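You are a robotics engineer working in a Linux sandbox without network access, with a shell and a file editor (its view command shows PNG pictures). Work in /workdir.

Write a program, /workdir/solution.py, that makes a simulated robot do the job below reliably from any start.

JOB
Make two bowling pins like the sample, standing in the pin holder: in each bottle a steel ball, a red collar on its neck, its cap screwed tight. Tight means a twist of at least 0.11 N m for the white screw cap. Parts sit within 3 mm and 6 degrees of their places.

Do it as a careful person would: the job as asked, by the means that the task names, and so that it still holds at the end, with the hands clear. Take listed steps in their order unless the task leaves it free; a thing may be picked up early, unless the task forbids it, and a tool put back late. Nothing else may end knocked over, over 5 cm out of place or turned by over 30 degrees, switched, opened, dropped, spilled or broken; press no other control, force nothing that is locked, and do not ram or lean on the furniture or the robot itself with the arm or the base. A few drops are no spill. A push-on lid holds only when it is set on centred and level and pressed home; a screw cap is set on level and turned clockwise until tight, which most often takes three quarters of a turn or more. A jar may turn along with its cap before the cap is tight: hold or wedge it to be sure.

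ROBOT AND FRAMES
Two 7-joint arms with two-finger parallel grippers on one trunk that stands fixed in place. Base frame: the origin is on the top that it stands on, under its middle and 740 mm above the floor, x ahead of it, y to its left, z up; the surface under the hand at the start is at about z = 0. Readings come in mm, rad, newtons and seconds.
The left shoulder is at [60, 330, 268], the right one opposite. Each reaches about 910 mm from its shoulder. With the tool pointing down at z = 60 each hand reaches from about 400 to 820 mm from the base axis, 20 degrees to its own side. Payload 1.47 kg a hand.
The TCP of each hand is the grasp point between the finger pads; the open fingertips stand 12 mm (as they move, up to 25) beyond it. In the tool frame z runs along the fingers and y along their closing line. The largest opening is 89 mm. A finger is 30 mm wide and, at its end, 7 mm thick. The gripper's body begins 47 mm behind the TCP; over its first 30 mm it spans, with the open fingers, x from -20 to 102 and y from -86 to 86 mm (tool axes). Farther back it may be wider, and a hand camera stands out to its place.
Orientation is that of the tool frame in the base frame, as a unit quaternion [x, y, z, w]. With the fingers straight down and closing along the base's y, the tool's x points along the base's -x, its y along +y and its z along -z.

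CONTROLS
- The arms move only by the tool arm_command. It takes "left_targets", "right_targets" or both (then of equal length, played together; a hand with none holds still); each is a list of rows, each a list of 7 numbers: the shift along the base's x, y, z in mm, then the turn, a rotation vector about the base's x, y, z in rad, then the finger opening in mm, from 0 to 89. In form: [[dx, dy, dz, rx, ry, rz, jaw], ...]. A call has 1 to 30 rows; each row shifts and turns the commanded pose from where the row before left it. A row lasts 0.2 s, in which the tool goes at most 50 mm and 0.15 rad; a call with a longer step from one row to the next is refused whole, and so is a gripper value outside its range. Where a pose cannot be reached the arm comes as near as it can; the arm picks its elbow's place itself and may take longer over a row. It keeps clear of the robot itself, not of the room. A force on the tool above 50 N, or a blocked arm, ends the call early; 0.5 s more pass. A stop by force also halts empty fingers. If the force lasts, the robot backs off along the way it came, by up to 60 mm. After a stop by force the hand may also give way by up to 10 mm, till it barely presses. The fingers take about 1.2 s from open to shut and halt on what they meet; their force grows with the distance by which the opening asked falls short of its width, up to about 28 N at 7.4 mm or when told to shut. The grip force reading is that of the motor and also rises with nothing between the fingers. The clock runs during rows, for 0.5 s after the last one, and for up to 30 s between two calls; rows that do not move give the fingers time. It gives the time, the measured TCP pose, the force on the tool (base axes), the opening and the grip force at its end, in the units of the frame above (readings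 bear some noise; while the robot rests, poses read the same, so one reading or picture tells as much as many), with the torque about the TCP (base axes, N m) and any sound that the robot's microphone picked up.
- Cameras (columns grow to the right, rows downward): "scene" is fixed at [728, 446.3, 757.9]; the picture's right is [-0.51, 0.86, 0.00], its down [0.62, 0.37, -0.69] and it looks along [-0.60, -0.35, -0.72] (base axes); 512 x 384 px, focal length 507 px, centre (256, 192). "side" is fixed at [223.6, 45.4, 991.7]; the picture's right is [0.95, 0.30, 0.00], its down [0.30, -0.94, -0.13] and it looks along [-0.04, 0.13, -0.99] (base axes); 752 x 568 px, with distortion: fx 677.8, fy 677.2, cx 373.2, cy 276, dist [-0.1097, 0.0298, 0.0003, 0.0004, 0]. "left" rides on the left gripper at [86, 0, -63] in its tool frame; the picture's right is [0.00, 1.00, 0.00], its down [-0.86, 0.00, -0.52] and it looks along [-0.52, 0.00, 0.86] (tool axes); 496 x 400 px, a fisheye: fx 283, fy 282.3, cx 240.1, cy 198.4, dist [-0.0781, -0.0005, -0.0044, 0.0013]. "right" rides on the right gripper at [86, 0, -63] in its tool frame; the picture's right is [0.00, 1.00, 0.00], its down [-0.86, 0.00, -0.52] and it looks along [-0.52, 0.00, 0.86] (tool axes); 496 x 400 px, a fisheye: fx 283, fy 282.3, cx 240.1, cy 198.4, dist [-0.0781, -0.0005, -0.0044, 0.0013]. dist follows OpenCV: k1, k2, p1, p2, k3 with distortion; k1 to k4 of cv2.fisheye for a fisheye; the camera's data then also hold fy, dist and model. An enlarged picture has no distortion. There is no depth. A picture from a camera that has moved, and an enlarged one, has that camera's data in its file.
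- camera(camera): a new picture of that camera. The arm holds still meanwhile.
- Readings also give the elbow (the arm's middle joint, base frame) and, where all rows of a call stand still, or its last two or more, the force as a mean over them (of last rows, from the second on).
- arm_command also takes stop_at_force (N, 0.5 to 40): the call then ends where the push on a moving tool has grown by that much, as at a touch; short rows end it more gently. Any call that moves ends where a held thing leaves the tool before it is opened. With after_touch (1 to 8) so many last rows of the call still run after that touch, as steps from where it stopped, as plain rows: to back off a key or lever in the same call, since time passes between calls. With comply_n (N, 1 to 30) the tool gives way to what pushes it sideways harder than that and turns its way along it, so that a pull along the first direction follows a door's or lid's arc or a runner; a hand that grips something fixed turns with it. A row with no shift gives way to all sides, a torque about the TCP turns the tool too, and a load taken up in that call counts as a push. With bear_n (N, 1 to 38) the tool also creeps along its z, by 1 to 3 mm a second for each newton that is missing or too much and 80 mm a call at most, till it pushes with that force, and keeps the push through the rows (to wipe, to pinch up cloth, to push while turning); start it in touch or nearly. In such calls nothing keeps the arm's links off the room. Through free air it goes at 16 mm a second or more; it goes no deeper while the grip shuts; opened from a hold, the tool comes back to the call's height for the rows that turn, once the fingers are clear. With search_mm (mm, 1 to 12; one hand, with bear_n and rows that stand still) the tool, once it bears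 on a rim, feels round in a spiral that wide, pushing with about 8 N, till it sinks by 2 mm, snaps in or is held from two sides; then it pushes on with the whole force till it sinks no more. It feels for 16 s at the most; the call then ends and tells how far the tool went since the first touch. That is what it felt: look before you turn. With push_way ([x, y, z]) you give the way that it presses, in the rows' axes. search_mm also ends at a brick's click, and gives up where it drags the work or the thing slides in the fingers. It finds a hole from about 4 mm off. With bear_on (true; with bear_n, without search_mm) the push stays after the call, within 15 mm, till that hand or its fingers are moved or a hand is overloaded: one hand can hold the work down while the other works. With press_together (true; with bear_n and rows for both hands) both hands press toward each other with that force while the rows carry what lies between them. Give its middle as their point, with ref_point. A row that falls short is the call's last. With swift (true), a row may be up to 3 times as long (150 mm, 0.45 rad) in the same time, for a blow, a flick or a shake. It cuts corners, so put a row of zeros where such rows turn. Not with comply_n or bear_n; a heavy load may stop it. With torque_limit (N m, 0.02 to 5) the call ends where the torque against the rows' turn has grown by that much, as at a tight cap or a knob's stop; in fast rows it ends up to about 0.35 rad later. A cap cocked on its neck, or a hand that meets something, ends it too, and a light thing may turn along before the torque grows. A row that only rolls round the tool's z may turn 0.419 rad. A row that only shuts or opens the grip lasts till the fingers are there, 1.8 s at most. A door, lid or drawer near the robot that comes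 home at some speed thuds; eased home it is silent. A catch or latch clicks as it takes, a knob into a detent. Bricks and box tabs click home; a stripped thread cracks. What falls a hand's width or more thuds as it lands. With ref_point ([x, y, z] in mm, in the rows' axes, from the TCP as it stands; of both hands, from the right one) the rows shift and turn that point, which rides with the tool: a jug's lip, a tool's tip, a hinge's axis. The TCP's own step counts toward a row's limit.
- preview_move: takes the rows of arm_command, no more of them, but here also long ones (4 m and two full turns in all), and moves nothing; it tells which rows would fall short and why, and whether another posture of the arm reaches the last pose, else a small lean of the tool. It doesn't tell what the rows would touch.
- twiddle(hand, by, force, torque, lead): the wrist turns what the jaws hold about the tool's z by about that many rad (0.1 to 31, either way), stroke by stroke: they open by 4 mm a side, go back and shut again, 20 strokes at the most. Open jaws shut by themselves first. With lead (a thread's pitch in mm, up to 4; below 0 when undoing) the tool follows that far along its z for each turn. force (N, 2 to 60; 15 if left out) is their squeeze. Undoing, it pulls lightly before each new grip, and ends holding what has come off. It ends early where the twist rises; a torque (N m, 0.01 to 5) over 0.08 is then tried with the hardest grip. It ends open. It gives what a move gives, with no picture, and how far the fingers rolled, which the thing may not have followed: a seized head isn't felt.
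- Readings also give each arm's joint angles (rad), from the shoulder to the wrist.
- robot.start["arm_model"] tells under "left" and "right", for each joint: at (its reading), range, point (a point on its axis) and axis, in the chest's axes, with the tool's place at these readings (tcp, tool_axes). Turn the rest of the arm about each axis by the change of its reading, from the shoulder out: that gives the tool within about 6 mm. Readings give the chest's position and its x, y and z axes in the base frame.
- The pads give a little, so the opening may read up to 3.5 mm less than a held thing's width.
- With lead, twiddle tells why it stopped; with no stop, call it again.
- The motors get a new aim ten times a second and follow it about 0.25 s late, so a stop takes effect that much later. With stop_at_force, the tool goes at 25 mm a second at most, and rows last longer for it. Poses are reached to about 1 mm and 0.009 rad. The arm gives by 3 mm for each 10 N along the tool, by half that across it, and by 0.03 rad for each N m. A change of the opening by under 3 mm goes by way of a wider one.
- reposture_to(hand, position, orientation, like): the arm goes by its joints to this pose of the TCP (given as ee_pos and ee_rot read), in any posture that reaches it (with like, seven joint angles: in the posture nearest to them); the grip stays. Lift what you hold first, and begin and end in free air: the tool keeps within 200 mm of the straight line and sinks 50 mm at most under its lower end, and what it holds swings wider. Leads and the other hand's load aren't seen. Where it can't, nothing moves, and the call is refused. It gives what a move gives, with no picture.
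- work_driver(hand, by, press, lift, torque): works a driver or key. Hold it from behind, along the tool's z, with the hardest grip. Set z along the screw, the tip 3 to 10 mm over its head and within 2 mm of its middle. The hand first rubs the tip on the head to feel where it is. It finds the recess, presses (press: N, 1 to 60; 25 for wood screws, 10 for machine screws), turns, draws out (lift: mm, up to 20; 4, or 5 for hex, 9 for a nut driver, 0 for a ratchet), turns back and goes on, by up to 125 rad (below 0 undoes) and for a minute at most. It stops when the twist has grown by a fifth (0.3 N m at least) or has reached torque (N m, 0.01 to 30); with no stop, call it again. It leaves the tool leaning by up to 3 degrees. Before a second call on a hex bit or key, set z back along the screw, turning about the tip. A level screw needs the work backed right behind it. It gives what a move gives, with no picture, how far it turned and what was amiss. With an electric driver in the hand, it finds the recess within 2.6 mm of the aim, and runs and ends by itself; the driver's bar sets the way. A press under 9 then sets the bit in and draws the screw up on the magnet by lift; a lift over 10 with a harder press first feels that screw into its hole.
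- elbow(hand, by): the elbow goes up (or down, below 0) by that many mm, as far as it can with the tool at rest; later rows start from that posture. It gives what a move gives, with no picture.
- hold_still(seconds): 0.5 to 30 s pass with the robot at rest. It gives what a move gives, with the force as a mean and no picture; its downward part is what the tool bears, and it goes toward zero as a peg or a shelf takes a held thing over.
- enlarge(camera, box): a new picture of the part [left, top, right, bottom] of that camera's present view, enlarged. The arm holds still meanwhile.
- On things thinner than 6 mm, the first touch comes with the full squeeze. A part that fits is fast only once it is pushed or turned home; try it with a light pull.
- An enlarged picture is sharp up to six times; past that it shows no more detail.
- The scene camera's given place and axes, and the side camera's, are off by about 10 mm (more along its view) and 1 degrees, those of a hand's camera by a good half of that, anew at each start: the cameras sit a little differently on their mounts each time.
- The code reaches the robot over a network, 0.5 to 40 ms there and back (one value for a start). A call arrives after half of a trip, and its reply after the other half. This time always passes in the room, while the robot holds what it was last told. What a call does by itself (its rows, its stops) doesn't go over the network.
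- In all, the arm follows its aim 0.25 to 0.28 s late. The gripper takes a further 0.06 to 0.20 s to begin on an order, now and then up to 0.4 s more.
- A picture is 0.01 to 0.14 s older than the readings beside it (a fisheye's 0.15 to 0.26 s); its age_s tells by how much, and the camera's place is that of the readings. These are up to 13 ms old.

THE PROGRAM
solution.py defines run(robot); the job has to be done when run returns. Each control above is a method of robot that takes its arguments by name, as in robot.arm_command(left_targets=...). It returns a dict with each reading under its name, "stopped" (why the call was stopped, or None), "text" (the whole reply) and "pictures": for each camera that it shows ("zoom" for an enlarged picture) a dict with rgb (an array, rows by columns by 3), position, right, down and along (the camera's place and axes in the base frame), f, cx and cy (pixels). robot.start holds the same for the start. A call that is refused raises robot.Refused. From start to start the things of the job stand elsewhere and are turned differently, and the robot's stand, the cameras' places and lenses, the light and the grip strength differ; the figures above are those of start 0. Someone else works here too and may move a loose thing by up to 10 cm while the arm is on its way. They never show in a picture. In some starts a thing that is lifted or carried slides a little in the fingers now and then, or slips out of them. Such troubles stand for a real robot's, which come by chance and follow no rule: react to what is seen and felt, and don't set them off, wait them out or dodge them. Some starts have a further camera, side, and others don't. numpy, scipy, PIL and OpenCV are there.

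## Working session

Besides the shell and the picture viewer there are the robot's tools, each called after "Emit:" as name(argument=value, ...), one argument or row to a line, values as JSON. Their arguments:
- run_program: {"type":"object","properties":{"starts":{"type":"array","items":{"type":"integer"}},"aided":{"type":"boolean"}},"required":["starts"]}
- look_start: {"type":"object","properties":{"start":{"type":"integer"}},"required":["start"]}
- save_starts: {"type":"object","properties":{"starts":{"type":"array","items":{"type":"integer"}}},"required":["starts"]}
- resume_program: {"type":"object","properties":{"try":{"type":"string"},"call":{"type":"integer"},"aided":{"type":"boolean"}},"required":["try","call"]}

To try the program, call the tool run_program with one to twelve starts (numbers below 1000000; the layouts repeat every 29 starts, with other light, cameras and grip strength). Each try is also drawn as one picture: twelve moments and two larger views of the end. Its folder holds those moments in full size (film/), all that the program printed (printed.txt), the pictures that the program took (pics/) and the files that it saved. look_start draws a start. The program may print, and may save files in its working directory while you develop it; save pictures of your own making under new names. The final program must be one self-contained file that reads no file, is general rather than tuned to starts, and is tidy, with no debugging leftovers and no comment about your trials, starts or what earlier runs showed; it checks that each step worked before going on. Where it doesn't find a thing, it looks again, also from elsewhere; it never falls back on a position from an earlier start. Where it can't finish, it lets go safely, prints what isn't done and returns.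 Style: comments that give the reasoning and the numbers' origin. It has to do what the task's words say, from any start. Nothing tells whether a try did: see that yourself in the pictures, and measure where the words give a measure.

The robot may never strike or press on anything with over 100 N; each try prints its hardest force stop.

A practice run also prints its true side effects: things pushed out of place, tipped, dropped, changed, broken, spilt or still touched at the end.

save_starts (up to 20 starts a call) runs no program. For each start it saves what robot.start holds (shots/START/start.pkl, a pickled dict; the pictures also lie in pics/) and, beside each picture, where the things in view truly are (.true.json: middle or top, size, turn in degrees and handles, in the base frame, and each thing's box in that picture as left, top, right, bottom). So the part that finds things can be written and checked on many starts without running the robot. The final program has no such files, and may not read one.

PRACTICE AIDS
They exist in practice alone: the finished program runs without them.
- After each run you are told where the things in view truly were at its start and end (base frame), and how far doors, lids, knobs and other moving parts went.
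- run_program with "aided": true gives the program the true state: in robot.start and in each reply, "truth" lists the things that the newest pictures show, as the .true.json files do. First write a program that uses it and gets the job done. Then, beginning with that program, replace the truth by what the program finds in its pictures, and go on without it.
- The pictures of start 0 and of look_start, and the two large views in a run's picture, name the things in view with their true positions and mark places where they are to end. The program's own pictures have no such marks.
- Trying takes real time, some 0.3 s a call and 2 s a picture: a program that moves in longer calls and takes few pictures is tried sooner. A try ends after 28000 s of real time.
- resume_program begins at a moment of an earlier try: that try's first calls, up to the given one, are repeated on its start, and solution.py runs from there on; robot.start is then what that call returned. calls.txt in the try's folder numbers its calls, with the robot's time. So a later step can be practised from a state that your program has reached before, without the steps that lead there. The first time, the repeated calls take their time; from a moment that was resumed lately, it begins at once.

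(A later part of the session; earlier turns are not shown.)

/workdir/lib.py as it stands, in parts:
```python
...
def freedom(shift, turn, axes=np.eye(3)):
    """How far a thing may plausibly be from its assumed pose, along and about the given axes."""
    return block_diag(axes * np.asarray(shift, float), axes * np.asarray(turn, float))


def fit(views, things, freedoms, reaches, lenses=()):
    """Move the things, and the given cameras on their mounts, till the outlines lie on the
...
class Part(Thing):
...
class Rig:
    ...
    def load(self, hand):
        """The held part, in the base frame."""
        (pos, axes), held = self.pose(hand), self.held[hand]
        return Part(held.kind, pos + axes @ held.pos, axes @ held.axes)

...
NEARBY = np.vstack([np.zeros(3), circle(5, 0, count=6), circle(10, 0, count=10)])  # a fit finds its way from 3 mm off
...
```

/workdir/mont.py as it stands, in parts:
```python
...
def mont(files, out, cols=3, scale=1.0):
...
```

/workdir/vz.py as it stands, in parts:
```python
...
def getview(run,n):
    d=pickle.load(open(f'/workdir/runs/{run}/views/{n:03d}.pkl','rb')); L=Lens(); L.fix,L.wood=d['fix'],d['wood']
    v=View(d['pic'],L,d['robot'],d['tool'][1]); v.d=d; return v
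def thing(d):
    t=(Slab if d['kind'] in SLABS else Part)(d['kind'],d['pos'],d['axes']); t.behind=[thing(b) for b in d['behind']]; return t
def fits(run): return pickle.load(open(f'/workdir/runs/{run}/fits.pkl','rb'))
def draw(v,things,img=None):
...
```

Emit:
run_program(
  starts=[160,174,175,176,177,178,179,180,181,182,183,184],
  aided=true,
)

```text
start 160: the program ran to its end; ended at 615 s after 374 calls; force stops 0; side effects: none; picture: runs/048_start160/film.png
truly, at the start (base frame, mm): empty white bottle middle [106.0, 67.0, 56.0], turned 92.0 degrees; steel ball middle [389.0, 32.0, 8.0], turned 152.0 degrees; red collar middle [30.0, 232.0, 5.0], turned 56.0 degrees; empty white bottle middle [103.0, 137.0, 56.0], turned -86.0 degrees; steel ball middle [299.0, 120.0, 14.0], turned -171.0 degrees; red collar middle [234.0, 285.0, 11.0], turned 110.0 degrees; white screw cap middle [350.0, 119.0, 16.0], turned -129.0 degrees; white screw cap middle [320.0, -84.0, 16.0], turned -123.0 degrees; red t-shirt middle [298.0, 530.0, 22.0]; pin work board middle [260.0, 110.0, 73.0], turned 90.0 degrees; pin holder middle [220.0, 110.0, 15.0], turned 90.0 degrees; folded t-shirt middle [39.0, 500.0, 31.0], turned 91.0 degrees
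truly, at the end (base frame, mm): empty white bottle middle [223.0, 68.0, 68.0], turned 115.0 degrees; steel ball middle [223.0, 68.0, 24.0], turned 140.0 degrees; red collar middle [223.0, 68.0, 101.0], turned -6.0 degrees; empty white bottle middle [222.0, 154.0, 68.0], turned -78.0 degrees; steel ball middle [222.0, 154.0, 24.0], turned 166.0 degrees; red collar middle [222.0, 155.0, 101.0], turned 111.0 degrees; white screw cap middle [222.0, 154.0, 118.0], turned 5.0 degrees; white screw cap middle [223.0, 68.0, 118.0], turned 56.0 degrees; red t-shirt middle [298.0, 530.0, 22.0]; green long-sleeved shirt middle [269.0, -301.0, 26.0]
Setback: the right hand did not get hold of the cap
Both pins are made.

start 174: the program ran to its end; ended at 615 s after 367 calls; force stops 0; side effects: none; picture: runs/048_start174/film.png
truly, at the start (base frame, mm): empty white bottle middle [165.0, 276.0, 56.0], turned 17.0 degrees; steel ball middle [282.0, 435.0, 8.0], turned 57.0 degrees; red collar middle [421.0, 133.0, 9.0], turned -120.0 degrees; empty white bottle middle [149.0, 149.0, 56.0], turned 64.0 degrees; steel ball middle [317.0, 404.0, 14.0], turned -59.0 degrees; red collar middle [400.0, 259.0, 11.0], turned 12.0 degrees; white screw cap middle [298.0, 42.0, 16.0], turned -175.0 degrees; white screw cap middle [348.0, -55.0, 16.0], turned -148.0 degrees; pin work board middle [310.0, 160.0, 73.0], turned 90.0 degrees; red t-shirt middle [348.0, 580.0, 22.0]; pin holder middle [270.0, 160.0, 15.0], turned 90.0 degrees; green long-sleeved shirt middle [319.0, -251.0, 26.0]
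truly, at the end (base frame, mm): empty white bottle middle [267.0, 205.0, 68.0], turned 10.0 degrees; steel ball middle [267.0, 205.0, 24.0], turned -25.0 degrees; red collar middle [269.0, 118.0, 101.0], turned -130.0 degrees; empty white bottle middle [269.0, 119.0, 68.0], turned 57.0 degrees; steel ball middle [269.0, 119.0, 24.0], turned -86.0 degrees; red collar middle [266.0, 206.0, 101.0], turned 16.0 degrees; white screw cap middle [267.0, 205.0, 118.0], turned 28.0 degrees; white screw cap middle [269.0, 119.0, 118.0], turned 74.0 degrees; red t-shirt middle [348.0, 580.0, 22.0]; green long-sleeved shirt middle [319.0, -251.0, 26.0]; folded t-shirt middle [89.0, 550.0, 31.0], turned 91.0 degrees; folded t-shirt middle [90.0, 558.0, 10.0], turned 89.0 degrees
Setback: the right hand did not get hold of the cap
Both pins are made.

start 175: the program ran to its end; ended at 546 s after 322 calls; force stops 0; side effects: none; picture: runs/048_start175/film.png
truly, at the start (base frame, mm): empty white bottle middle [167.0, 115.0, 56.0], turned -161.0 degrees; steel ball middle [390.0, 22.0, 14.0], turned -156.0 degrees; red collar middle [453.0, 98.0, 5.0], turned -51.0 degrees; empty white bottle middle [461.0, 233.0, 56.0], turned 148.0 degrees; steel ball middle [171.0, -7.0, 8.0], turned -75.0 degrees; red collar middle [359.0, 171.0, 11.0], turned -148.0 degrees; white screw cap middle [206.0, 297.0, 15.0], turned -84.0 degrees; white screw cap middle [408.0, 352.0, 16.0], turned -45.0 degrees; pin work board middle [310.0, 160.0, 73.0], turned 90.0 degrees; red t-shirt middle [348.0, 580.0, 22.0]; pin holder middle [270.0, 160.0, 15.0], turned 90.0 degrees; green long-sleeved shirt middle [319.0, -251.0, 26.0]
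truly, at the end (base frame, mm): empty white bottle middle [274.0, 115.0, 68.0], turned -161.0 degrees; steel ball middle [271.0, 202.0, 24.0], turned -123.0 degrees; red collar middle [274.0, 116.0, 101.0], turned -52.0 degrees; empty white bottle middle [271.0, 202.0, 68.0], turned 179.0 degrees; steel ball middle [274.0, 115.0, 24.0], turned -80.0 degrees; red collar middle [271.0, 202.0, 101.0], turned -131.0 degrees; white screw cap middle [274.0, 115.0, 118.0], turned 164.0 degrees; white screw cap middle [271.0, 202.0, 118.0], turned 121.0 degrees; red t-shirt middle [348.0, 580.0, 22.0]; green long-sleeved shirt middle [319.0, -251.0, 26.0]; folded t-shirt middle [89.0, 550.0, 31.0], turned 91.0 degrees; folded t-shirt middle [90.0, 558.0, 10.0], turned 89.0 degrees
Both pins are made.

start 176: the program ran to its end; ended at 554 s after 339 calls; force stops 0; side effects: none; picture: runs/048_start176/film.png
truly, at the start (base frame, mm): empty white bottle middle [454.0, 65.0, 56.0], turned -126.0 degrees; steel ball middle [340.0, 349.0, 14.0], turned 63.0 degrees; red collar middle [454.0, 195.0, 5.0], turned 43.0 degrees; empty white bottle middle [479.0, 144.0, 19.0], turned 88.0 degrees; steel ball middle [271.0, 504.0, 8.0], turned -69.0 degrees; red collar middle [453.0, 315.0, 5.0], turned 167.0 degrees; white screw cap middle [168.0, -16.0, 10.0], turned 125.0 degrees; white screw cap middle [313.0, -28.0, 16.0], turned -54.0 degrees; pin work board middle [310.0, 160.0, 73.0], turned 90.0 degrees; pin holder middle [270.0, 160.0, 15.0], turned 90.0 degrees; red t-shirt middle [348.0, 580.0, 22.0]; green long-sleeved shirt middle [319.0, -251.0, 26.0]; folded t-shirt middle [89.0, 550.0, 31.0], turned 91.0 degrees
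truly, at the end (base frame, mm): empty white bottle middle [273.0, 116.0, 68.0], turned -80.0 degrees; steel ball middle [273.0, 116.0, 24.0], turned 46.0 degrees; red collar middle [273.0, 116.0, 101.0], turned 9.0 degrees; empty white bottle middle [274.0, 203.0, 68.0], turned -57.0 degrees; steel ball middle [274.0, 203.0, 24.0], turned -46.0 degrees; red collar middle [274.0, 203.0, 101.0], turned 92.0 degrees; white screw cap middle [274.0, 203.0, 118.0], turned -54.0 degrees; white screw cap middle [273.0, 116.0, 118.0], turned 95.0 degrees; red t-shirt middle [348.0, 580.0, 22.0]; green long-sleeved shirt middle [319.0, -251.0, 26.0]; folded t-shirt middle [89.0, 550.0, 31.0], turned 91.0 degrees; folded t-shirt middle [90.0, 558.0, 10.0], turned 89.0 degrees
Both pins are made.

start 177: the program ran to its end; ended at 538 s after 336 calls; force stops 0; side effects: none; picture: runs/048_start177/film.png
truly, at the start (base frame, mm): empty white bottle middle [403.0, 145.0, 56.0], turned -33.0 degrees; steel ball middle [275.0, 322.0, 24.0], turned 157.0 degrees; red collar middle [265.0, 310.0, 11.0], turned 90.0 degrees; empty white bottle middle [416.0, 241.0, 56.0], turned -29.0 degrees; steel ball middle [319.0, 102.0, 14.0], turned 108.0 degrees; red collar middle [362.0, 328.0, 10.0], turned 77.0 degrees; white screw cap middle [325.0, 10.0, 16.0], turned -15.0 degrees; white screw cap middle [96.0, 141.0, 10.0], turned 164.0 degrees; red t-shirt middle [298.0, 530.0, 22.0]; pin work board middle [260.0, 110.0, 73.0], turned 90.0 degrees; pin holder middle [220.0, 110.0, 15.0], turned 90.0 degrees
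truly, at the end (base frame, mm): empty white bottle middle [220.0, 70.0, 68.0], turned -37.0 degrees; steel ball middle [219.0, 156.0, 24.0], turned -26.0 degrees; red collar middle [219.0, 70.0, 101.0], turned 90.0 degrees; empty white bottle middle [219.0, 156.0, 68.0], turned -53.0 degrees; steel ball middle [220.0, 70.0, 24.0], turned 10.0 degrees; red collar middle [219.0, 156.0, 101.0], turned 118.0 degrees; white screw cap middle [220.0, 70.0, 118.0], turned 174.0 degrees; white screw cap middle [219.0, 156.0, 118.0], turned -38.0 degrees; red t-shirt middle [298.0, 530.0, 22.0]; green long-sleeved shirt middle [269.0, -301.0, 26.0]
Both pins are made.

start 178: the program ran to its end; ended at 624 s after 372 calls; force stops 0; side effects: none; picture: runs/048_start178/film.png
truly, at the start (base frame, mm): empty white bottle middle [457.0, 204.0, 56.0], turned 149.0 degrees; steel ball middle [201.0, 239.0, 8.0], turned 22.0 degrees; red collar middle [120.0, 233.0, 5.0], turned 141.0 degrees; empty white bottle middle [403.0, -5.0, 62.0], turned 33.0 degrees; steel ball middle [181.0, 121.0, 8.0], turned 163.0 degrees; red collar middle [390.0, 385.0, 11.0], turned 20.0 degrees; white screw cap middle [307.0, -56.0, 16.0], turned -141.0 degrees; white screw cap middle [282.0, 420.0, 13.0], turned -163.0 degrees; red t-shirt middle [348.0, 580.0, 22.0]; pin work board middle [310.0, 160.0, 73.0], turned 90.0 degrees; pin holder middle [270.0, 160.0, 15.0], turned 90.0 degrees; green long-sleeved shirt middle [319.0, -251.0, 26.0]; folded t-shirt middle [89.0, 550.0, 31.0], turned 91.0 degrees; folded t-shirt middle [90.0, 558.0, 10.0], turned 89.0 degrees
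truly, at the end (base frame, mm): empty white bottle middle [269.0, 208.0, 68.0], turned 177.0 degrees; steel ball middle [269.0, 208.0, 24.0], turned -32.0 degrees; red collar middle [267.0, 122.0, 101.0], turned 121.0 degrees; empty white bottle middle [268.0, 122.0, 68.0], turned 85.0 degrees; steel ball middle [268.0, 122.0, 24.0], turned -158.0 degrees; red collar middle [269.0, 208.0, 101.0], turned 10.0 degrees; white screw cap middle [268.0, 122.0, 118.0], turned 46.0 degrees; white screw cap middle [269.0, 208.0, 118.0], turned 123.0 degrees; red t-shirt middle [348.0, 580.0, 22.0]; green long-sleeved shirt middle [319.0, -251.0, 26.0]; folded t-shirt middle [89.0, 550.0, 31.0], turned 91.0 degrees; folded t-shirt middle [90.0, 558.0, 10.0], turned 89.0 degrees
Setback: the left hand did not get hold of the collar
Both pins are made.

start 179: the program ran to its end; ended at 743 s after 455 calls; force stops 0; side effects: none; picture: runs/048_start179/film.png
truly, at the start (base frame, mm): empty white bottle middle [115.0, -15.0, 56.0], turned 172.0 degrees; steel ball middle [426.0, 150.0, 8.0], turned 86.0 degrees; red collar middle [387.0, 196.0, 11.0], turned -71.0 degrees; empty white bottle middle [281.0, 38.0, 62.0], turned 103.0 degrees; steel ball middle [238.0, 388.0, 14.0], turned 85.0 degrees; red collar middle [143.0, 205.0, 5.0], turned 58.0 degrees; white screw cap middle [408.0, -45.0, 16.0], turned -158.0 degrees; white screw cap middle [452.0, 200.0, 10.0], turned 84.0 degrees; red t-shirt middle [348.0, 580.0, 22.0]; pin work board middle [310.0, 160.0, 73.0], turned 90.0 degrees; green long-sleeved shirt middle [319.0, -251.0, 26.0]; pin holder middle [270.0, 160.0, 15.0], turned 90.0 degrees; folded t-shirt middle [89.0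, 550.0, 31.0], turned 91.0 degrees; folded t-shirt middle [90.0, 558.0, 10.0], turned 89.0 degrees
truly, at the end (base frame, mm): empty white bottle middle [267.0, 120.0, 68.0], turned 170.0 degrees; steel ball middle [267.0, 120.0, 24.0], turned 77.0 degrees; red collar middle [266.0, 120.0, 101.0], turned -90.0 degrees; empty white bottle middle [261.0, 205.0, 68.0], turned -46.0 degrees; steel ball middle [261.0, 205.0, 24.0], turned 81.0 degrees; red collar middle [260.0, 206.0, 101.0], turned 27.0 degrees; white screw cap middle [267.0, 120.0, 118.0], turned 30.0 degrees; white screw cap middle [261.0, 205.0, 118.0], turned -92.0 degrees; red t-shirt middle [348.0, 580.0, 22.0]; green long-sleeved shirt middle [319.0, -251.0, 26.0]; folded t-shirt middle [89.0, 550.0, 31.0], turned 91.0 degrees; folded t-shirt middle [90.0, 558.0, 10.0], turned 89.0 degrees
Setback: the bottle would not go into its place
Both pins are made.

start 180: the program ran to its end; ended at 559 s after 337 calls; force stops 0; side effects: none; picture: runs/048_start180/film.png
truly, at the start (base frame, mm): empty white bottle middle [252.0, -44.0, 62.0], turned 141.0 degrees; steel ball middle [296.0, 133.0, 14.0], turned 142.0 degrees; red collar middle [374.0, 256.0, 8.0], turned -143.0 degrees; empty white bottle middle [335.0, 38.0, 62.0], turned 155.0 degrees; steel ball middle [114.0, 13.0, 8.0], turned -159.0 degrees; red collar middle [87.0, 60.0, 5.0], turned 5.0 degrees; white screw cap middle [409.0, 155.0, 10.0], turned -32.0 degrees; white screw cap middle [303.0, 364.0, 15.0], turned -130.0 degrees; red t-shirt middle [298.0, 530.0, 22.0]; pin work board middle [260.0, 110.0, 73.0], turned 90.0 degrees; pin holder middle [220.0, 110.0, 15.0], turned 90.0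 degrees; green long-sleeved shirt middle [269.0, -301.0, 26.0]
truly, at the end (base frame, mm): empty white bottle middle [219.0, 70.0, 68.0], turned 159.0 degrees; steel ball middle [221.0, 156.0, 24.0], turned -77.0 degrees; red collar middle [220.0, 157.0, 101.0], turned -120.0 degrees; empty white bottle middle [221.0, 156.0, 68.0], turned -172.0 degrees; steel ball middle [219.0, 70.0, 24.0], turned 168.0 degrees; red collar middle [219.0, 70.0, 101.0], turned 4.0 degrees; white screw cap middle [219.0, 70.0, 118.0], turned 156.0 degrees; white screw cap middle [221.0, 156.0, 118.0], turned 180.0 degrees; red t-shirt middle [298.0, 530.0, 22.0]; green long-sleeved shirt middle [269.0, -301.0, 26.0]
Both pins are made.

start 181: the program ran to its end; ended at 563 s after 351 calls; force stops 0; side effects: none; picture: runs/048_start181/film.png
truly, at the start (base frame, mm): empty white bottle middle [105.0, 143.0, 56.0], turned 3.0 degrees; steel ball middle [192.0, 359.0, 8.0], turned 106.0 degrees; red collar middle [336.0, 398.0, 11.0], turned 154.0 degrees; empty white bottle middle [345.0, -36.0, 62.0], turned 102.0 degrees; steel ball middle [184.0, 210.0, 8.0], turned -168.0 degrees; red collar middle [403.0, 260.0, 11.0], turned -58.0 degrees; white screw cap middle [394.0, 387.0, 16.0], turned 4.0 degrees; white screw cap middle [448.0, -10.0, 10.0], turned -2.0 degrees; red t-shirt middle [348.0, 580.0, 22.0]; pin work board middle [310.0, 160.0, 73.0], turned 90.0 degrees; pin holder middle [270.0, 160.0, 15.0], turned 90.0 degrees; green long-sleeved shirt middle [319.0, -251.0, 26.0]; folded t-shirt middle [89.0, 550.0, 31.0], turned 91.0 degrees; folded t-shirt middle [90.0, 558.0, 10.0], turned 89.0 degrees
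truly, at the end (base frame, mm): empty white bottle middle [268.0, 203.0, 68.0], turned -29.0 degrees; steel ball middle [268.0, 203.0, 24.0], turned 172.0 degrees; red collar middle [267.0, 202.0, 101.0], turned 149.0 degrees; empty white bottle middle [271.0, 117.0, 68.0], turned 125.0 degrees; steel ball middle [271.0, 117.0, 24.0], turned -166.0 degrees; red collar middle [270.0, 118.0, 101.0], turned -59.0 degrees; white screw cap middle [268.0, 203.0, 118.0], turned 144.0 degrees; white screw cap middle [271.0, 117.0, 118.0], turned -172.0 degrees; red t-shirt middle [348.0, 580.0, 22.0]; green long-sleeved shirt middle [319.0, -251.0, 26.0]; folded t-shirt middle [89.0, 550.0, 31.0], turned 91.0 degrees; folded t-shirt middle [90.0, 558.0, 10.0], turned 89.0 degrees
Both pins are made.

start 182: the program ran to its end; ended at 607 s after 357 calls; force stops 0; side effects: none; picture: runs/048_start182/film.png
truly, at the start (base frame, mm): empty white bottle middle [471.0, 98.0, 19.0], turned 97.0 degrees; steel ball middle [147.0, 167.0, 8.0], turned -159.0 degrees; red collar middle [447.0, 133.0, 5.0], turned 109.0 degrees; empty white bottle middle [324.0, -22.0, 62.0], turned -174.0 degrees; steel ball middle [296.0, 378.0, 14.0], turned 177.0 degrees; red collar middle [400.0, 262.0, 11.0], turned 152.0 degrees; white screw cap middle [289.0, 429.0, 10.0], turned 113.0 degrees; white screw cap middle [132.0, 191.0, 10.0], turned -112.0 degrees; red t-shirt middle [348.0, 580.0, 22.0]; pin work board middle [310.0, 160.0, 73.0], turned 90.0 degrees; pin holder middle [270.0, 160.0, 15.0], turned 90.0 degrees; green long-sleeved shirt middle [319.0, -251.0, 26.0]; folded t-shirt middle [89.0, 550.0, 31.0], turned 91.0 degrees; folded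 t-shirt middle [90.0, 558.0, 10.0], turned 89.0 degrees
truly, at the end (base frame, mm): empty white bottle middle [272.0, 204.0, 68.0], turned -61.0 degrees; steel ball middle [272.0, 117.0, 24.0], turned -126.0 degrees; red collar middle [272.0, 116.0, 101.0], turned 66.0 degrees; empty white bottle middle [272.0, 117.0, 68.0], turned -168.0 degrees; steel ball middle [272.0, 204.0, 24.0], turned 73.0 degrees; red collar middle [273.0, 204.0, 101.0], turned 159.0 degrees; white screw cap middle [272.0, 204.0, 118.0], turned -151.0 degrees; white screw cap middle [272.0, 117.0, 118.0], turned 62.0 degrees; red t-shirt middle [348.0, 580.0, 22.0]; green long-sleeved shirt middle [319.0, -251.0, 26.0]; folded t-shirt middle [89.0, 550.0, 31.0], turned 91.0 degrees; folded t-shirt middle [90.0, 558.0, 10.0], turned 89.0 degrees
Setback: the collar slipped out of the right hand
Both pins are made.

start 183: the program ran to its end; ended at 531 s after 323 calls; force stops 0; side effects: none; picture: runs/048_start183/film.png
truly, at the start (base frame, mm): empty white bottle middle [417.0, 217.0, 56.0], turned 63.0 degrees; steel ball middle [126.0, 29.0, 8.0], turned -29.0 degrees; red collar middle [363.0, 137.0, 10.0], turned -146.0 degrees; empty white bottle middle [101.0, 173.0, 56.0], turned 66.0 degrees; steel ball middle [273.0, -39.0, 14.0], turned -163.0 degrees; red collar middle [355.0, 367.0, 11.0], turned 130.0 degrees; white screw cap middle [355.0, -49.0, 16.0], turned -5.0 degrees; white screw cap middle [283.0, 43.0, 16.0], turned 148.0 degrees; pin work board middle [260.0, 160.0, 73.0], turned 90.0 degrees; pin holder middle [220.0, 160.0, 15.0], turned 90.0 degrees; red t-shirt middle [298.0, 580.0, 22.0]; green long-sleeved shirt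 middle [269.0, -251.0, 26.0]
truly, at the end (base frame, mm): empty white bottle middle [220.0, 204.0, 68.0], turned 92.0 degrees; steel ball middle [220.0, 204.0, 24.0], turned 53.0 degrees; red collar middle [218.0, 119.0, 101.0], turned -115.0 degrees; empty white bottle middle [219.0, 119.0, 68.0], turned 48.0 degrees; steel ball middle [219.0, 118.0, 24.0], turned 174.0 degrees; red collar middle [221.0, 204.0, 101.0], turned 56.0 degrees; white screw cap middle [219.0, 119.0, 118.0], turned -176.0 degrees; white screw cap middle [220.0, 204.0, 118.0], turned -7.0 degrees; red t-shirt middle [298.0, 580.0, 22.0]; green long-sleeved shirt middle [269.0, -251.0, 26.0]
Both pins are made.

start 184: the program ran to its end; ended at 539 s after 318 calls; force stops 0; side effects: none; picture: runs/048_start184/film.png
truly, at the start (base frame, mm): empty white bottle middle [363.0, 123.0, 62.0], turned -108.0 degrees; steel ball middle [287.0, 403.0, 14.0], turned -167.0 degrees; red collar middle [466.0, 295.0, 5.0], turned -169.0 degrees; empty white bottle middle [431.0, 53.0, 56.0], turned 81.0 degrees; steel ball middle [349.0, 284.0, 26.0], turned -65.0 degrees; red collar middle [139.0, 135.0, 5.0], turned -175.0 degrees; white screw cap middle [229.0, 371.0, 16.0], turned 18.0 degrees; white screw cap middle [414.0, 192.0, 15.0], turned 70.0 degrees; pin work board middle [310.0, 160.0, 73.0], turned 90.0 degrees; pin holder middle [270.0, 160.0, 15.0], turned 90.0 degrees; red t-shirt middle [348.0, 580.0, 22.0]; green long-sleeved shirt middle [319.0, -251.0, 26.0]
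truly, at the end (base frame, mm): empty white bottle middle [271.0, 203.0, 68.0], turned -72.0 degrees; steel ball middle [271.0, 203.0, 24.0], turned -80.0 degrees; red collar middle [272.0, 202.0, 101.0], turned -179.0 degrees; empty white bottle middle [272.0, 117.0, 68.0], turned 92.0 degrees; steel ball middle [272.0, 117.0, 24.0], turned -101.0 degrees; red collar middle [273.0, 117.0, 101.0], turned -166.0 degrees; white screw cap middle [271.0, 203.0, 118.0], turned 158.0 degrees; white screw cap middle [272.0, 117.0, 118.0], turned -133.0 degrees; red t-shirt middle [348.0, 580.0, 22.0]; green long-sleeved shirt middle [319.0, -251.0, 26.0]; folded t-shirt middle [89.0, 550.0, 31.0], turned 91.0 degrees; folded t-shirt middle [90.0, 558.0, 10.0], turned 89.0 degrees
Both pins are made.
```

```bash
cd /workdir && cat lg.sh && grep -n "SETBACK\|fit_in\|take " runs/048_start179/log.txt | head -12 | cut -c1-150; n=$(grep -n "SETBACK" runs/048_start179/log.txt | head -1 | cut -d: -f1); sed -n "$((n-105)),$((n-55))p" runs/048_start179/log.txt | cut -c1-190
```

```text
#!/bin/bash
# lg.sh run [from] [to]: the log without the moves
grep -v '^ *[0-9]* *[0-9]* #[0-9]*       \(arm\|rep\)' runs/$1/log.txt | awk '{k=$3 $4 $5 $6 $7; if ($4=="fit" && k==p) {s=$0; next} if (s) print s " (last)"; s=""; p=k; print}' | sed -n "${2:-1},${3:-999}p" | sed "s/('true', /(/; s/  */ /g" | cut -c1-${W:-170}
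17: 125   34 #23 take right lean 0 open 60 cost 0.0 bottle [116. -16.  56.]
21: 148   62 #27    fit measure<take v11 bottle 0.98/195 [114.8 -14.7  56. ] moved [-1.1  0.9  0. ] tilt 0.0 ('true', [115.0, -15.0, 56.0], 0)
29: 163   74 #35 fit_in right pin-1:0 
31: 170   76 #37    fit aim<fit_in v12 bottle 0.84/414 [271.1 116.4 112.9] moved [-0.1 -0.9  0.9] tilt 0.2 ('true', [271.0, 117.0, 112.0], 1)
46: 196   91 #48 take right lean 0 open 60 cost 0.0 bottle [282.  37.  62.]
49: 202   95 #51    fit measure<take v14 bottle 0.90/194 [281.   38.2  62. ] moved [-1.2  0.9  0. ] tilt 0.0 ('true', [281.0, 38.0, 62.0], 0)
56: 216  106 #58 fit_in right pin1:0 
59: 227  109 #61    fit aim<fit_in v15 bottle 0.47/415 [270.2 201.8 113.2] moved [-0.8 -0.8  1.6] tilt 0.2 ('true', [271.0, 203.0, 112.0], 1)
60: 227  109 #61    fit aim<fit_in v15 bottle 0.59/401 [272.1 200.2 110.4] moved [-1.4  2.  -1.2] tilt 3.4 ('true', [271.0, 203.0, 112.0], 1)
61: 227  109 #61    fit aim<fit_in v15 bottle 0.40/404 [269.3 203.8 106.9] moved [-2.9  3.4 -0.3] tilt 0.4 ('true', [271.0, 203.0, 112.0], 1)
62: 227  109 #61    fit aim<fit_in v15 bottle 0.56/402 [271.8 200.6 110. ] moved [ 2.1 -4.1  2.8] tilt 3.0 ('true', [271.0, 203.0, 112.0], 1)
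63: 227  109 #61    fit aim<fit_in v15 bottle 0.48/416 [270.1 202.  113.1] moved [ 1.6 -5.   1.5] tilt 0.2 ('true', [271.0, 203.0, 112.0], 1)
 268  127 #73    fit aim<fit_in v16 bottle 0.50/275 [270.5 201.1 118.3] moved [-2.4  2.7 -1.6] tilt 5.2 ('true', [270.0, 203.0, 111.0], 1)
 268  127 #73    fit locate<aim v16 holder 0.99/71 [269.6 159.9   1.6] moved [-0.4  0.5  1.6] tilt 0.0 ('true', [269.0, 160.0, 15.0], 0)
 272  129 #74       arm r 3  [274.8, 196.3, 117.0] F [0.2, 0.4, -0.5] Tz -0.02 -0.04 w 38.9 q7 2.068  
 274  131 #75       arm r 4 {'stop_at_force': 6.0} [272.7, 196.3, 105.0] F [0.7, -0.5, 0.5] Tz 0.04 0.01 w 38.9 q7 2.065  
 276  132 #76       arm r 2  [273.0, 196.9, 101.4] F [0.0, 0.9, -0.1] Tz -0.05 -0.04 w 38.9 q7 2.063  
 277  133 #77       arm r 2  [272.8, 195.6, 101.4] F [-1.2, -0.4, 0.7] Tz 0.01 0.01 w 38.9 q7 2.061  
 280  134 #78       arm r 2  [273.5, 196.1, 101.3] F [-0.9, -0.6, -0.2] Tz 0.02 0.03 w 38.9 q7 2.061  
 284  136 #79       arm r 8 {'bear_n': 4.0} [273.4, 196.0, 92.3] F [-0.44, -1.23, 2.16] Tz 0.04 0.03 w 38.9 q7 2.056  
 286  137 #80       arm r 2  [273.4, 195.5, 92.1] F [0.4, -0.3, 3.8] Tz 0.01 0.01 w 38.9 q7 2.054  
 290  139 #81       arm r 8 {'bear_n': 4.0} [273.4, 195.6, 92.1] F [0.2, -1.13, 3.86] Tz -0.02 0.0 w 38.9 q7 2.056  
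 292  140 #82       arm r 2  [272.9, 194.2, 89.7] F [-0.5, 0.0, 1.1] Tz -0.01 0.0 w 38.9 q7 2.054  
 297  142 #83       arm r 8 {'bear_n': 4.0} [273.2, 195.3, 88.3] F [-0.83, -0.62, 3.31] Tz 0.0 0.0 w 38.9 q7 2.053  
 299  143 #84       arm r 2  [272.8, 194.8, 88.4] F [0.4, 1.5, 4.6] Tz -0.03 0.02 w 38.9 q7 2.054  
 303  145 #85       arm r 8 {'bear_n': 4.0} [272.5, 194.5, 88.4] F [-0.11, 0.25, 3.83] Tz 0.04 0.02 w 38.9 q7 2.054  
 309  148 #86       arm r 11 {'stop_at_force': 15} [272.3, 193.9, 128.2] F [0.5, 0.2, -0.2] Tz -0.04 0.0 w 38.9 q7 2.082  
 311  149 #87       arm r 3  [271.6, 202.5, 130.1] F [-0.7, 0.1, -0.1] Tz 0.03 0.01 w 38.9 q7 2.241  
 314  149 #88    fit aim<fit_in v17 bottle 0.64/309 [269.2 206.9 113.2] moved [ 0.4 -0.1  0. ] tilt 11.5 ('true', [272.0, 202.0, 111.0], 2)
 314  149 #88    fit aim<fit_in v17 bottle 0.36/417 [270.8 202.1 111.8] moved [-0.5 -0.7 -1.3] tilt 2.4 ('true', [272.0, 202.0, 111.0], 2)
 314  149 #88    fit aim<fit_in v17 bottle 0.54/343 [268.7 208.2 107.5] moved [-1.3  3.3 -1.3] tilt 9.5 ('true', [272.0, 202.0, 111.0], 2)
 314  149 #88    fit aim<fit_in v17 bottle 0.42/419 [270.3 202.6 111.7] moved [ 2.8 -6.6  2.9] tilt 2.1 ('true', [272.0, 202.0, 111.0], 2)
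 315  149 #88    fit aim<fit_in v17 bottle 0.66/305 [269.1 207.3 113.1] moved [ 2.8 -4.1 -0. ] tilt 11.9 ('true', [272.0, 202.0, 111.0], 2)
 315  149 #88    fit aim<fit_in v17 bottle 0.52/258 [269.2 206.9 118.1] moved [ 1.7 -2.3  0.6] tilt 12.8 ('true', [272.0, 202.0, 111.0], 2)
 315  149 #88    fit aim<fit_in v17 bottle 0.54/265 [269.8 205.6 116.3] moved [-0.2  0.7 -1.2] tilt 10.9 ('true', [272.0, 202.0, 111.0], 2)
 315  149 #88    fit aim<fit_in v17 bottle 0.51/341 [272.2 199.7 112.2] moved [-1.6  1.3 -0.9] tilt 7.7 ('true', [272.0, 202.0, 111.0], 2)
 315  149 #88    fit aim<fit_in v17 bottle 0.41/350 [273.2 197.2 109.2] moved [ 0.3 -2.8  2. ] tilt 10.1 ('true', [272.0, 202.0, 111.0], 2)
 315  149 #88    fit aim<fit_in v17 bottle 0.42/415 [271.5 203.  103.8] moved [ 1.1 -1.4  0.2] tilt 6.9 ('true', [272.0, 202.0, 111.0], 2)
 315  149 #88    fit aim<fit_in v17 bottle 0.34/410 [269.2 206.4 105.4] moved [ 2.  -3.3  1.7] tilt 5.4 ('true', [272.0, 202.0, 111.0], 2)
 315  149 #88    fit aim<fit_in v17 bottle 0.56/331 [269.3 206.7 110.3] moved [ 4.6 -7.3  3.1] tilt 9.0 ('true', [272.0, 202.0, 111.0], 2)
 315  149 #88    fit aim<fit_in v17 bottle 0.51/256 [269.  207.3 117.9] moved [ 5.3 -8.4  4.8] tilt 13.2 ('true', [272.0, 202.0, 111.0], 2)
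 315  149 #88    fit aim<fit_in v17 bottle 0.49/232 [268.7 208.  121.4] moved [ 4.  -6.   2.3] tilt 12.3 ('true', [272.0, 202.0, 111.0], 2)
 315  149 #88    fit aim<fit_in v17 bottle 0.50/232 [268.8 207.7 121.4] moved [ 1.6 -2.  -1.2] tilt 12.2 ('true', [272.0, 202.0, 111.0], 2)
 316  149 #88    fit aim<fit_in v17 bottle 0.52/244 [271.9 199.6 125. ] moved [ 1.6 -4.8  2.4] tilt 9.1 ('true', [272.0, 202.0, 111.0], 2)
 316  149 #88    fit aim<fit_in v17 bottle 0.48/266 [271.6 201.1 118.4] moved [-1.2  1.1 -0.6] tilt 6.7 ('true', [272.0, 202.0, 111.0], 2)
 316  149 #88    fit locate<aim v17 holder 0.99/69 [268.2 158.7   1.6] moved [-1.4 -1.2  1.6] tilt 0.0 ('true', [268.0, 159.0, 15.0], 0)
 319  152 #89       arm r 3  [269.2, 192.9, 115.7] F [0.2, 0.0, -0.9] Tz -0.03 0.0 w 38.9 q7 2.03  
 322  153 #90       arm r 4 {'stop_at_force': 6.0} [271.0, 194.4, 102.9] F [0.5, 0.3, 0.2] Tz 0.0 -0.05 w 38.9 q7 2.026  
 323  154 #91       arm r 2  [271.3, 193.6, 102.0] F [-0.6, -0.4, -0.3] Tz 0.01 0.0 w 38.9 q7 2.023  
 325  155 #92       arm r 2  [271.2, 193.7, 100.6] F [-0.1, -0.4, 0.1] Tz 0.01 0.0 w 38.9 q7 2.023  
 329  157 #93       arm r 8 {'bear_n': 4.0} [271.0, 193.7, 91.8] F [-0.37, -1.47, 1.66] Tz 0.01 0.0 w 38.3 q7 2.019  
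 331  158 #94       arm r 2  [271.5, 192.4, 90.4] F [0.5, 0.3, 0.7] Tz 0.0 0.02 w 38.3 q7 2.014  
 336  160 #95       arm r 8 {'bear_n': 4.0} [271.4, 193.1, 88.3] F [-0.54, -1.01, 3.07] Tz -0.02 0.01 w 38.3 q7 2.014  
 339  161 #96       arm r 2  [271.1, 192.7, 88.3] F [0.3, 1.0, 3.7] Tz -0.05 -0.01 w 38.3 q7 2.011  
 343  163 #97       arm r 8 {'bear_n': 4.0} [270.8, 192.2, 88.1] F [0.16, 0.6, 3.68] Tz 0.02 0.02 w 38.3 q7 2.011  
 348  166 #98       arm r 11 {'stop_at_force': 15} [270.7, 191.9, 128.5] F [0.9, 0.2, 0.4] Tz 0.01 0.04 w 38.3 q7 2.04  
 351  167 #99       arm r 3  [272.0, 201.1, 130.0] F [-1.0, 0.1, -0.7] Tz 0.02 0.02 w 38.3 q7 2.248  
 354  167 #100    fit aim<fit_in v18 bottle 0.60/307 [268.5 207.8 111. ] moved [-1.1  1.9 -2. ] tilt 14.5 ('true', [272.0, 202.0, 111.0], 4)
 354  167 #100    fit aim<fit_in v18 bottle 0.43/323 [269.9 204.5 111. ] moved [-2.2  2.8 -2. ] tilt 9.3 ('true', [272.0, 202.0, 111.0], 4)
 354  167 #100    fit aim<fit_in v18 bottle 0.53/338 [268.1 208.9 107. ] moved [-2.7  5.  -1.7] tilt 13.6 ('true', [272.0, 202.0, 111.0], 4)
 354  167 #100    fit aim<fit_in v18 bottle 0.43/326 [269.4 205.2 111. ] moved [ 1.1 -3.   2.2] tilt 10.6 ('true', [272.0, 202.0, 111.0], 4)
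 354  167 #100    fit aim<fit_in v18 bottle 0.60/278 [268.7 207.2 112.9] moved [ 1.6 -3.1 -0.1] tilt 14.9 ('true', [272.0, 202.0, 111.0], 4)
 354  167 #100    fit aim<fit_in v18 bottle 0.52/251 [268.6 207.1 117.9] moved [ 0.4 -1.   0.6] tilt 16.3 ('true', [272.0, 202.0, 111.0], 4)
```

```bash
cd /workdir && grep -B9 -A3 LOST runs/048_start182/log.txt | cut -c1-200 | head -16
```

```text
 354  199 #124 take right lean 0 open 57 cost 0.0 collar [447. 132.   5.]
 357  203 #125       arm r 1  [271.2, 147.5, 173.3] F [0.1, 0.0, -0.13] Tz 0.01 0.0 w 57.3 q7 -0.759  
 360  205 #126       rep r 0  [448.2, 132.5, 111.4] F [0.7, 0.6, -0.1] Tz -0.01 0.01 w 57.3 q7 -2.267  
 363  205 #127    fit measure<take v25 collar 0.93/114 [447.5 132.7   5. ] moved [0.1 0.7 0. ] tilt 0.0 ('true', [447.0, 133.0, 5.0], 0)
 365  207 #129       arm r 3  [446.9, 131.8, 75.7] F [-0.1, -0.3, -0.1] Tz -0.02 -0.01 w 57.3 q7 -2.26  
 368  210 #130       arm r 12 {'stop_at_force': 6.0} [448.0, 133.2, 28.5] F [-0.1, 0.1, 0.8] Tz -0.02 0.01 w 57.3 q7 -2.258  
 369  210 #131       arm r 2  [447.2, 132.8, 27.4] F [-0.1, 0.0, 0.5] Tz -0.03 -0.04 w 57.3 q7 -2.258  
 371  212 #132       arm r 1  [447.2, 132.9, 27.6] F [0.0, 0.04, 0.11] Tz 0.02 -0.03 w 35.0 q7 -2.258  
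 373  214 #133       arm r 4 {'stop_at_force': 15} [447.7, 133.2, 40.2] F [0.0, 0.0, -0.3] Tz 0.01 -0.03 w 35.0 q7 -2.257  
 376  215 #134    LOST None h: 12.1
right_gripper_force: 1.6
right_joint angles: [0.862, 0.557, 0.01, 1.62, -0.003, 0.96, -2.267]
right_elbow: [190.2, -180.2, 489.5]
```

```bash
cd /workdir && python3 vz.py 3 048_start179:12,15,17
```

```text
[(496, 496, 3), (496, 496, 3), (496, 496, 3)]
```

View /workdir/v/m.png

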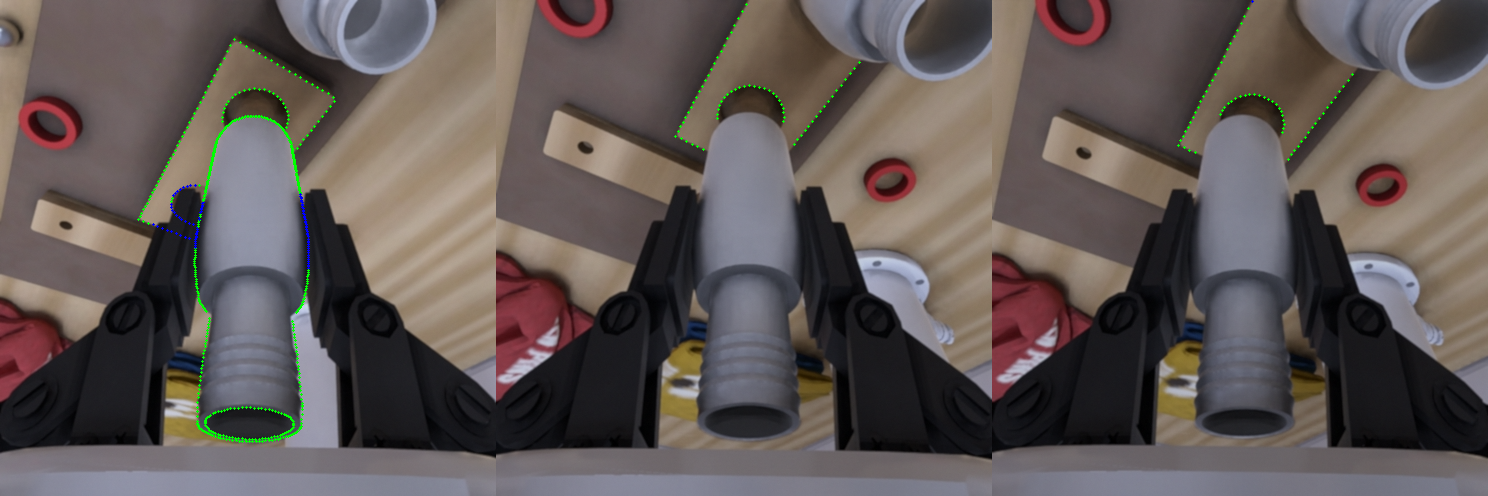

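```bash
cd /workdir && cat > t54.py <<'EOF'
from vz import *
run,n=sys.argv[1],int(sys.argv[2]); v=getview(run,n); F=[f for f in fits(run) if f['n']==n and f['who'].startswith('aim')]
print([(round(f['result'][0],2),f['result'][1]) for f in F])
best=max(F,key=lambda f:f['result'][0])
ims=[draw(v,[thing(x)]) for x in (F[0]['before'],F[0]['after'],best['after'])]
mont.mont([cv2.resize(i[80:470,150:350],None,fx=2.2,fy=2.2) for i in ims],'v/m.png',3)
EOF
python3 t54.py 048_start179 15
```

```text
[(0.47, 415), (0.59, 401), (0.4, 404), (0.56, 402), (0.48, 416), (0.71, 275), (0.47, 415), (0.23, 439), (0.34, 416), (0.46, 415), (0.39, 422), (0.49, 405), (0.48, 414), (0.4, 269), (0.53, 249), (0.5, 269), (0.63, 393)]
```

View /workdir/v/m.png

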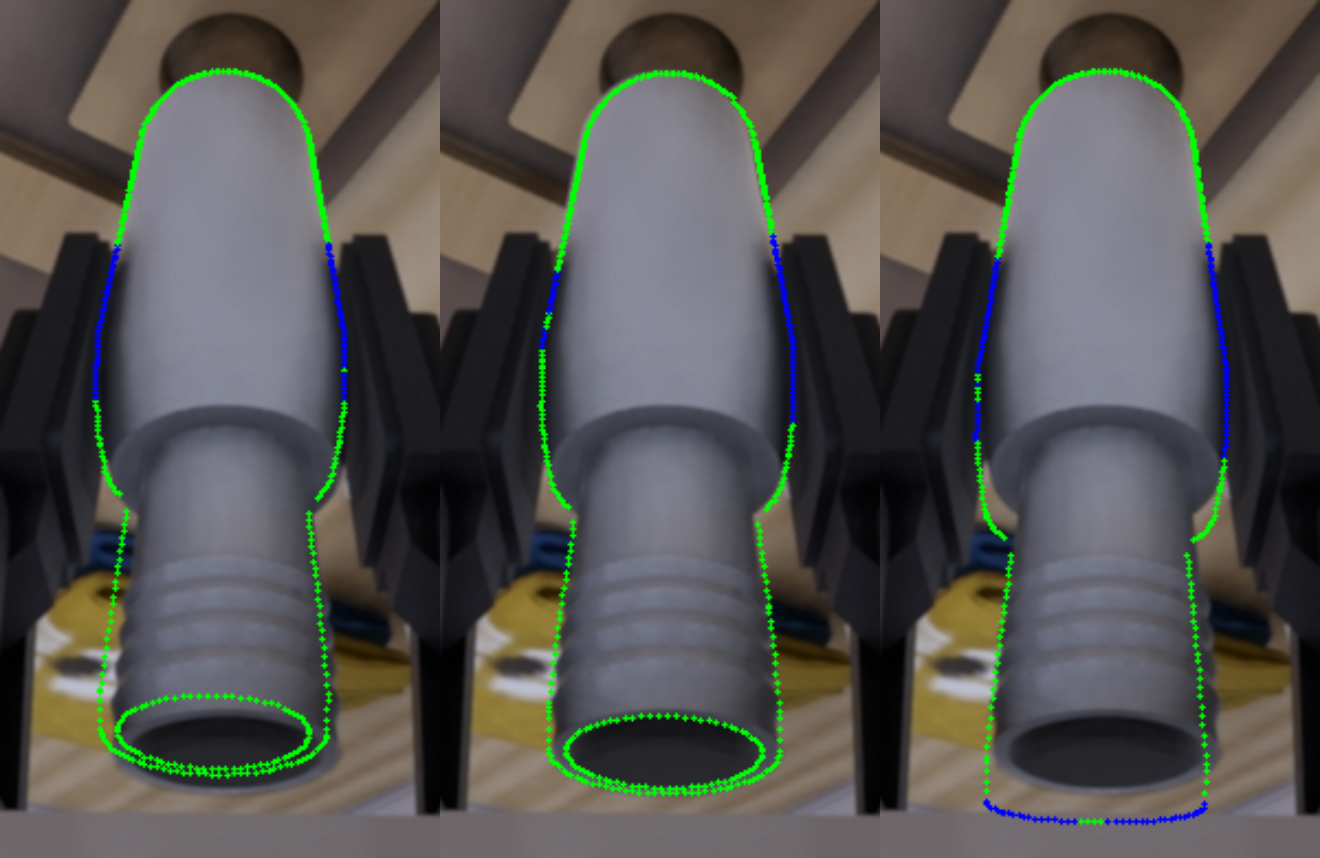

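```bash
cd /workdir && cat > t55.py <<'EOF'
# aim on saved views: old and new freedom / merit
from vz import *; import lib, collections
res=collections.defaultdict(list)
def bf(view,guesses,free,rel):
    best,expected,first=(0.42,None,0),guesses[0].pos,None
    for t in guesses:
        share,count=fit([view],[t],[free],(4,2.5,1.5,0.8,0.5)); first=first or count
        merit=share*(count>30)*(min(1,count/max(first,1)) if rel else 1)-0.02*min(10,np.linalg.norm(t.pos-expected))
        best=max(best,(merit,t,share),key=lambda p:p[0])
        if best[0]>0.74: break
    return best
for run in sorted(os.path.basename(r) for r in glob.glob('runs/04[678]_*'))[int(sys.argv[1])::2]:
    seen=set()
    for F in fits(run):
        if not F['who'].startswith('aim') or F['n'] in seen: continue
        seen.add(F['n']); v=getview(run,F['n']); b=F['before']; k=b['kind']; A=v.d['tool'][1]
        if k=='ball': continue
        T=[x for x in (v.d['truth'] or []) if x['name'].split()[-1]==k]
        if not T: continue
        T=min(T,key=lambda x:np.linalg.norm(b['pos']-x['centre']))
        for name,rx,rel in (('old',0,0),('rx',0.02,1)):
            m,p,s=bf(v,[Part(k,b['pos']+A@d,b['axes']) for d in NEARBY[:,[0,2,1]]],freedom([3,0.5,3],[rx,0.1,0],A),rel)
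            if p is None: print(run,F['n'],k,name,'none'); continue
            e=p.pos-T['centre']; x=(s,np.hypot(*e[:2]),abs(e[2]),abs(np.degrees(p.tilt)-T['tilt']))
            res[k,name].append(x)
            if x[1]>2.5 or x[3]>2.5 or s<0.6: print(run,F['n'],k,name,np.round(x,2))
pickle.dump(dict(res),open('/tmp/r%s.pkl'%sys.argv[1],'wb'))
EOF
(python3 t55.py 0 > /tmp/a.txt & python3 t55.py 1 > /tmp/b.txt; wait); cat /tmp/a.txt /tmp/b.txt | head -70; python3 - <<'EOF'
import pickle,numpy as np
a,b=[pickle.load(open(f'/tmp/r{i}.pkl','rb')) for i in (0,1)]
for k in sorted(a):
    x=np.array(a[k]+b[k]); print(k,len(x),'share p5/50',np.percentile(x[:,0],[5,50]).round(2),'err p50/95',np.percentile(x[:,1:],[50,95],axis=0).round(2).tolist())
EOF
```

```text
046_start122 15 bottle rx [0.84 2.25 0.56 3.31]
046_start122 16 bottle rx [0.84 2.5  1.02 3.23]
046_start152 26 collar old [0.92 2.55 0.64 0.28]
046_start152 26 collar rx [0.92 2.54 0.61 0.27]
046_start154 26 collar old [0.44 2.11 0.36 0.89]
046_start154 32 cap old [0.95 2.59 1.13 0.77]
046_start154 32 cap rx [0.95 2.63 1.13 1.35]
047_start153 29 collar old [1.   2.58 0.65 0.4 ]
047_start153 29 collar rx [1.   2.59 0.66 0.34]
047_start159 12 bottle old [0.69 3.26 2.08 4.8 ]
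047_start159 32 cap old [0.92 3.07 0.18 0.5 ]
047_start159 32 cap rx [0.81 3.29 0.18 1.17]
047_start159 35 cap old [0.9  2.61 0.55 0.5 ]
047_start159 35 cap rx [0.93 2.58 0.48 0.41]
047_start161 29 collar old [0.95 2.72 0.05 0.22]
047_start161 29 collar rx [0.96 2.76 0.01 0.43]
047_start161 32 cap old [0.92 3.53 0.93 0.45]
047_start161 32 cap rx [0.9  3.53 0.94 0.61]
047_start163 29 collar old [0.92 2.53 1.52 0.32]
047_start163 29 collar rx [0.94 2.54 1.57 0.59]
047_start167 15 bottle old [0.57 2.35 0.86 0.52]
048_start160 43 cap rx [0.8  0.8  0.41 2.73]
048_start177 12 bottle old [0.71 2.89 3.19 2.51]
048_start179 15 bottle old [0.71 2.81 2.88 5.72]
048_start179 16 bottle old [0.66 4.37 1.83 8.87]
048_start179 17 bottle old [0.66 6.04 2.13 9.93]
048_start179 18 bottle old [ 0.6   6.21  1.93 10.9 ]
048_start179 19 bottle old [ 0.6   6.79  1.56 11.77]
048_start181 12 bottle old [0.75 3.01 1.5  0.97]
048_start181 12 bottle rx [0.76 3.   1.5  0.96]
048_start181 26 collar old [0.9  2.82 0.9  0.11]
048_start181 26 collar rx [0.9  2.83 0.9  0.28]
046_start128 15 bottle old [0.81 1.05 1.92 3.92]
046_start128 15 bottle rx [0.75 2.67 1.37 3.43]
046_start128 16 bottle old [0.88 1.36 1.34 3.12]
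046_start128 16 bottle rx [0.91 1.4  1.28 3.12]
046_start128 36 cap old [0.92 2.61 0.35 0.32]
046_start128 36 cap rx [0.93 2.63 0.34 0.35]
046_start144 62 collar old [1.   2.81 0.63 0.29]
046_start144 62 collar rx [1.   2.81 0.63 0.3 ]
046_start144 65 cap old [0.96 3.47 0.2  0.53]
046_start144 65 cap rx [0.93 3.43 0.22 0.47]
046_start144 79 cap old [0.96 2.96 0.47 0.37]
046_start144 79 cap rx [0.96 2.96 0.47 0.37]
046_start151 15 bottle old [0.78 2.93 0.25 0.93]
046_start151 15 bottle rx [0.78 2.94 0.25 0.94]
046_start151 46 cap old [0.82 3.11 1.49 0.76]
046_start151 46 cap rx [0.84 3.29 1.88 1.78]
046_start153 15 bottle old [0.55 1.42 0.89 0.36]
046_start153 17 bottle old [0.59 2.33 0.39 0.2 ]
046_start153 18 bottle old [0.62 2.97 0.97 1.36]
046_start153 19 bottle old [0.62 2.68 1.26 1.05]
046_start155 27 collar old [0.99 2.63 1.15 0.56]
046_start155 27 collar rx [0.99 2.62 1.14 0.61]
046_start155 33 cap old [0.94 1.38 0.05 2.72]
046_start157 15 bottle old [0.93 3.32 0.7  2.45]
046_start157 15 bottle rx [0.92 3.28 0.7  2.38]
047_start158 32 cap old [0.93 2.7  1.29 0.68]
047_start158 32 cap rx [0.93 2.72 1.3  0.8 ]
047_start160 15 bottle old [0.69 3.06 0.47 0.43]
047_start160 15 bottle rx [0.84 2.9  0.46 0.67]
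047_start164 29 collar old [0.77 3.23 0.67 0.52]
047_start164 29 collar rx [0.94 3.08 0.5  0.22]
047_start164 43 cap old [0.91 4.2  0.57 0.09]
047_start164 43 cap rx [0.94 4.32 0.49 0.83]
047_start166 40 collar old [0.94 2.85 0.15 0.2 ]
047_start166 40 collar rx [0.94 2.87 0.13 0.26]
047_start166 43 cap old [0.93 2.72 0.71 0.32]
047_start166 43 cap rx [0.79 2.96 0.93 1.43]
047_start173 32 cap old [0.96 3.45 1.   0.34]
('bottle', 'old') 85 share p5/50 [0.6 0.8] err p50/95 [[1.42, 0.7, 0.78], [3.3, 2.06, 5.53]]
('bottle', 'rx') 85 share p5/50 [0.75 0.83] err p50/95 [[1.28, 0.7, 0.78], [2.67, 1.69, 2.97]]
('cap', 'old') 70 share p5/50 [0.83 0.93] err p50/95 [[1.6, 0.67, 0.52], [3.44, 1.5, 1.67]]
('cap', 'rx') 70 share p5/50 [0.82 0.93] err p50/95 [[1.57, 0.63, 0.68], [3.43, 1.59, 2.25]]
('collar', 'old') 69 share p5/50 [0.78 0.98] err p50/95 [[1.57, 0.62, 0.29], [2.77, 1.36, 1.52]]
('collar', 'rx') 69 share p5/50 [0.93 0.98] err p50/95 [[1.57, 0.61, 0.31], [2.79, 1.35, 0.58]]
```

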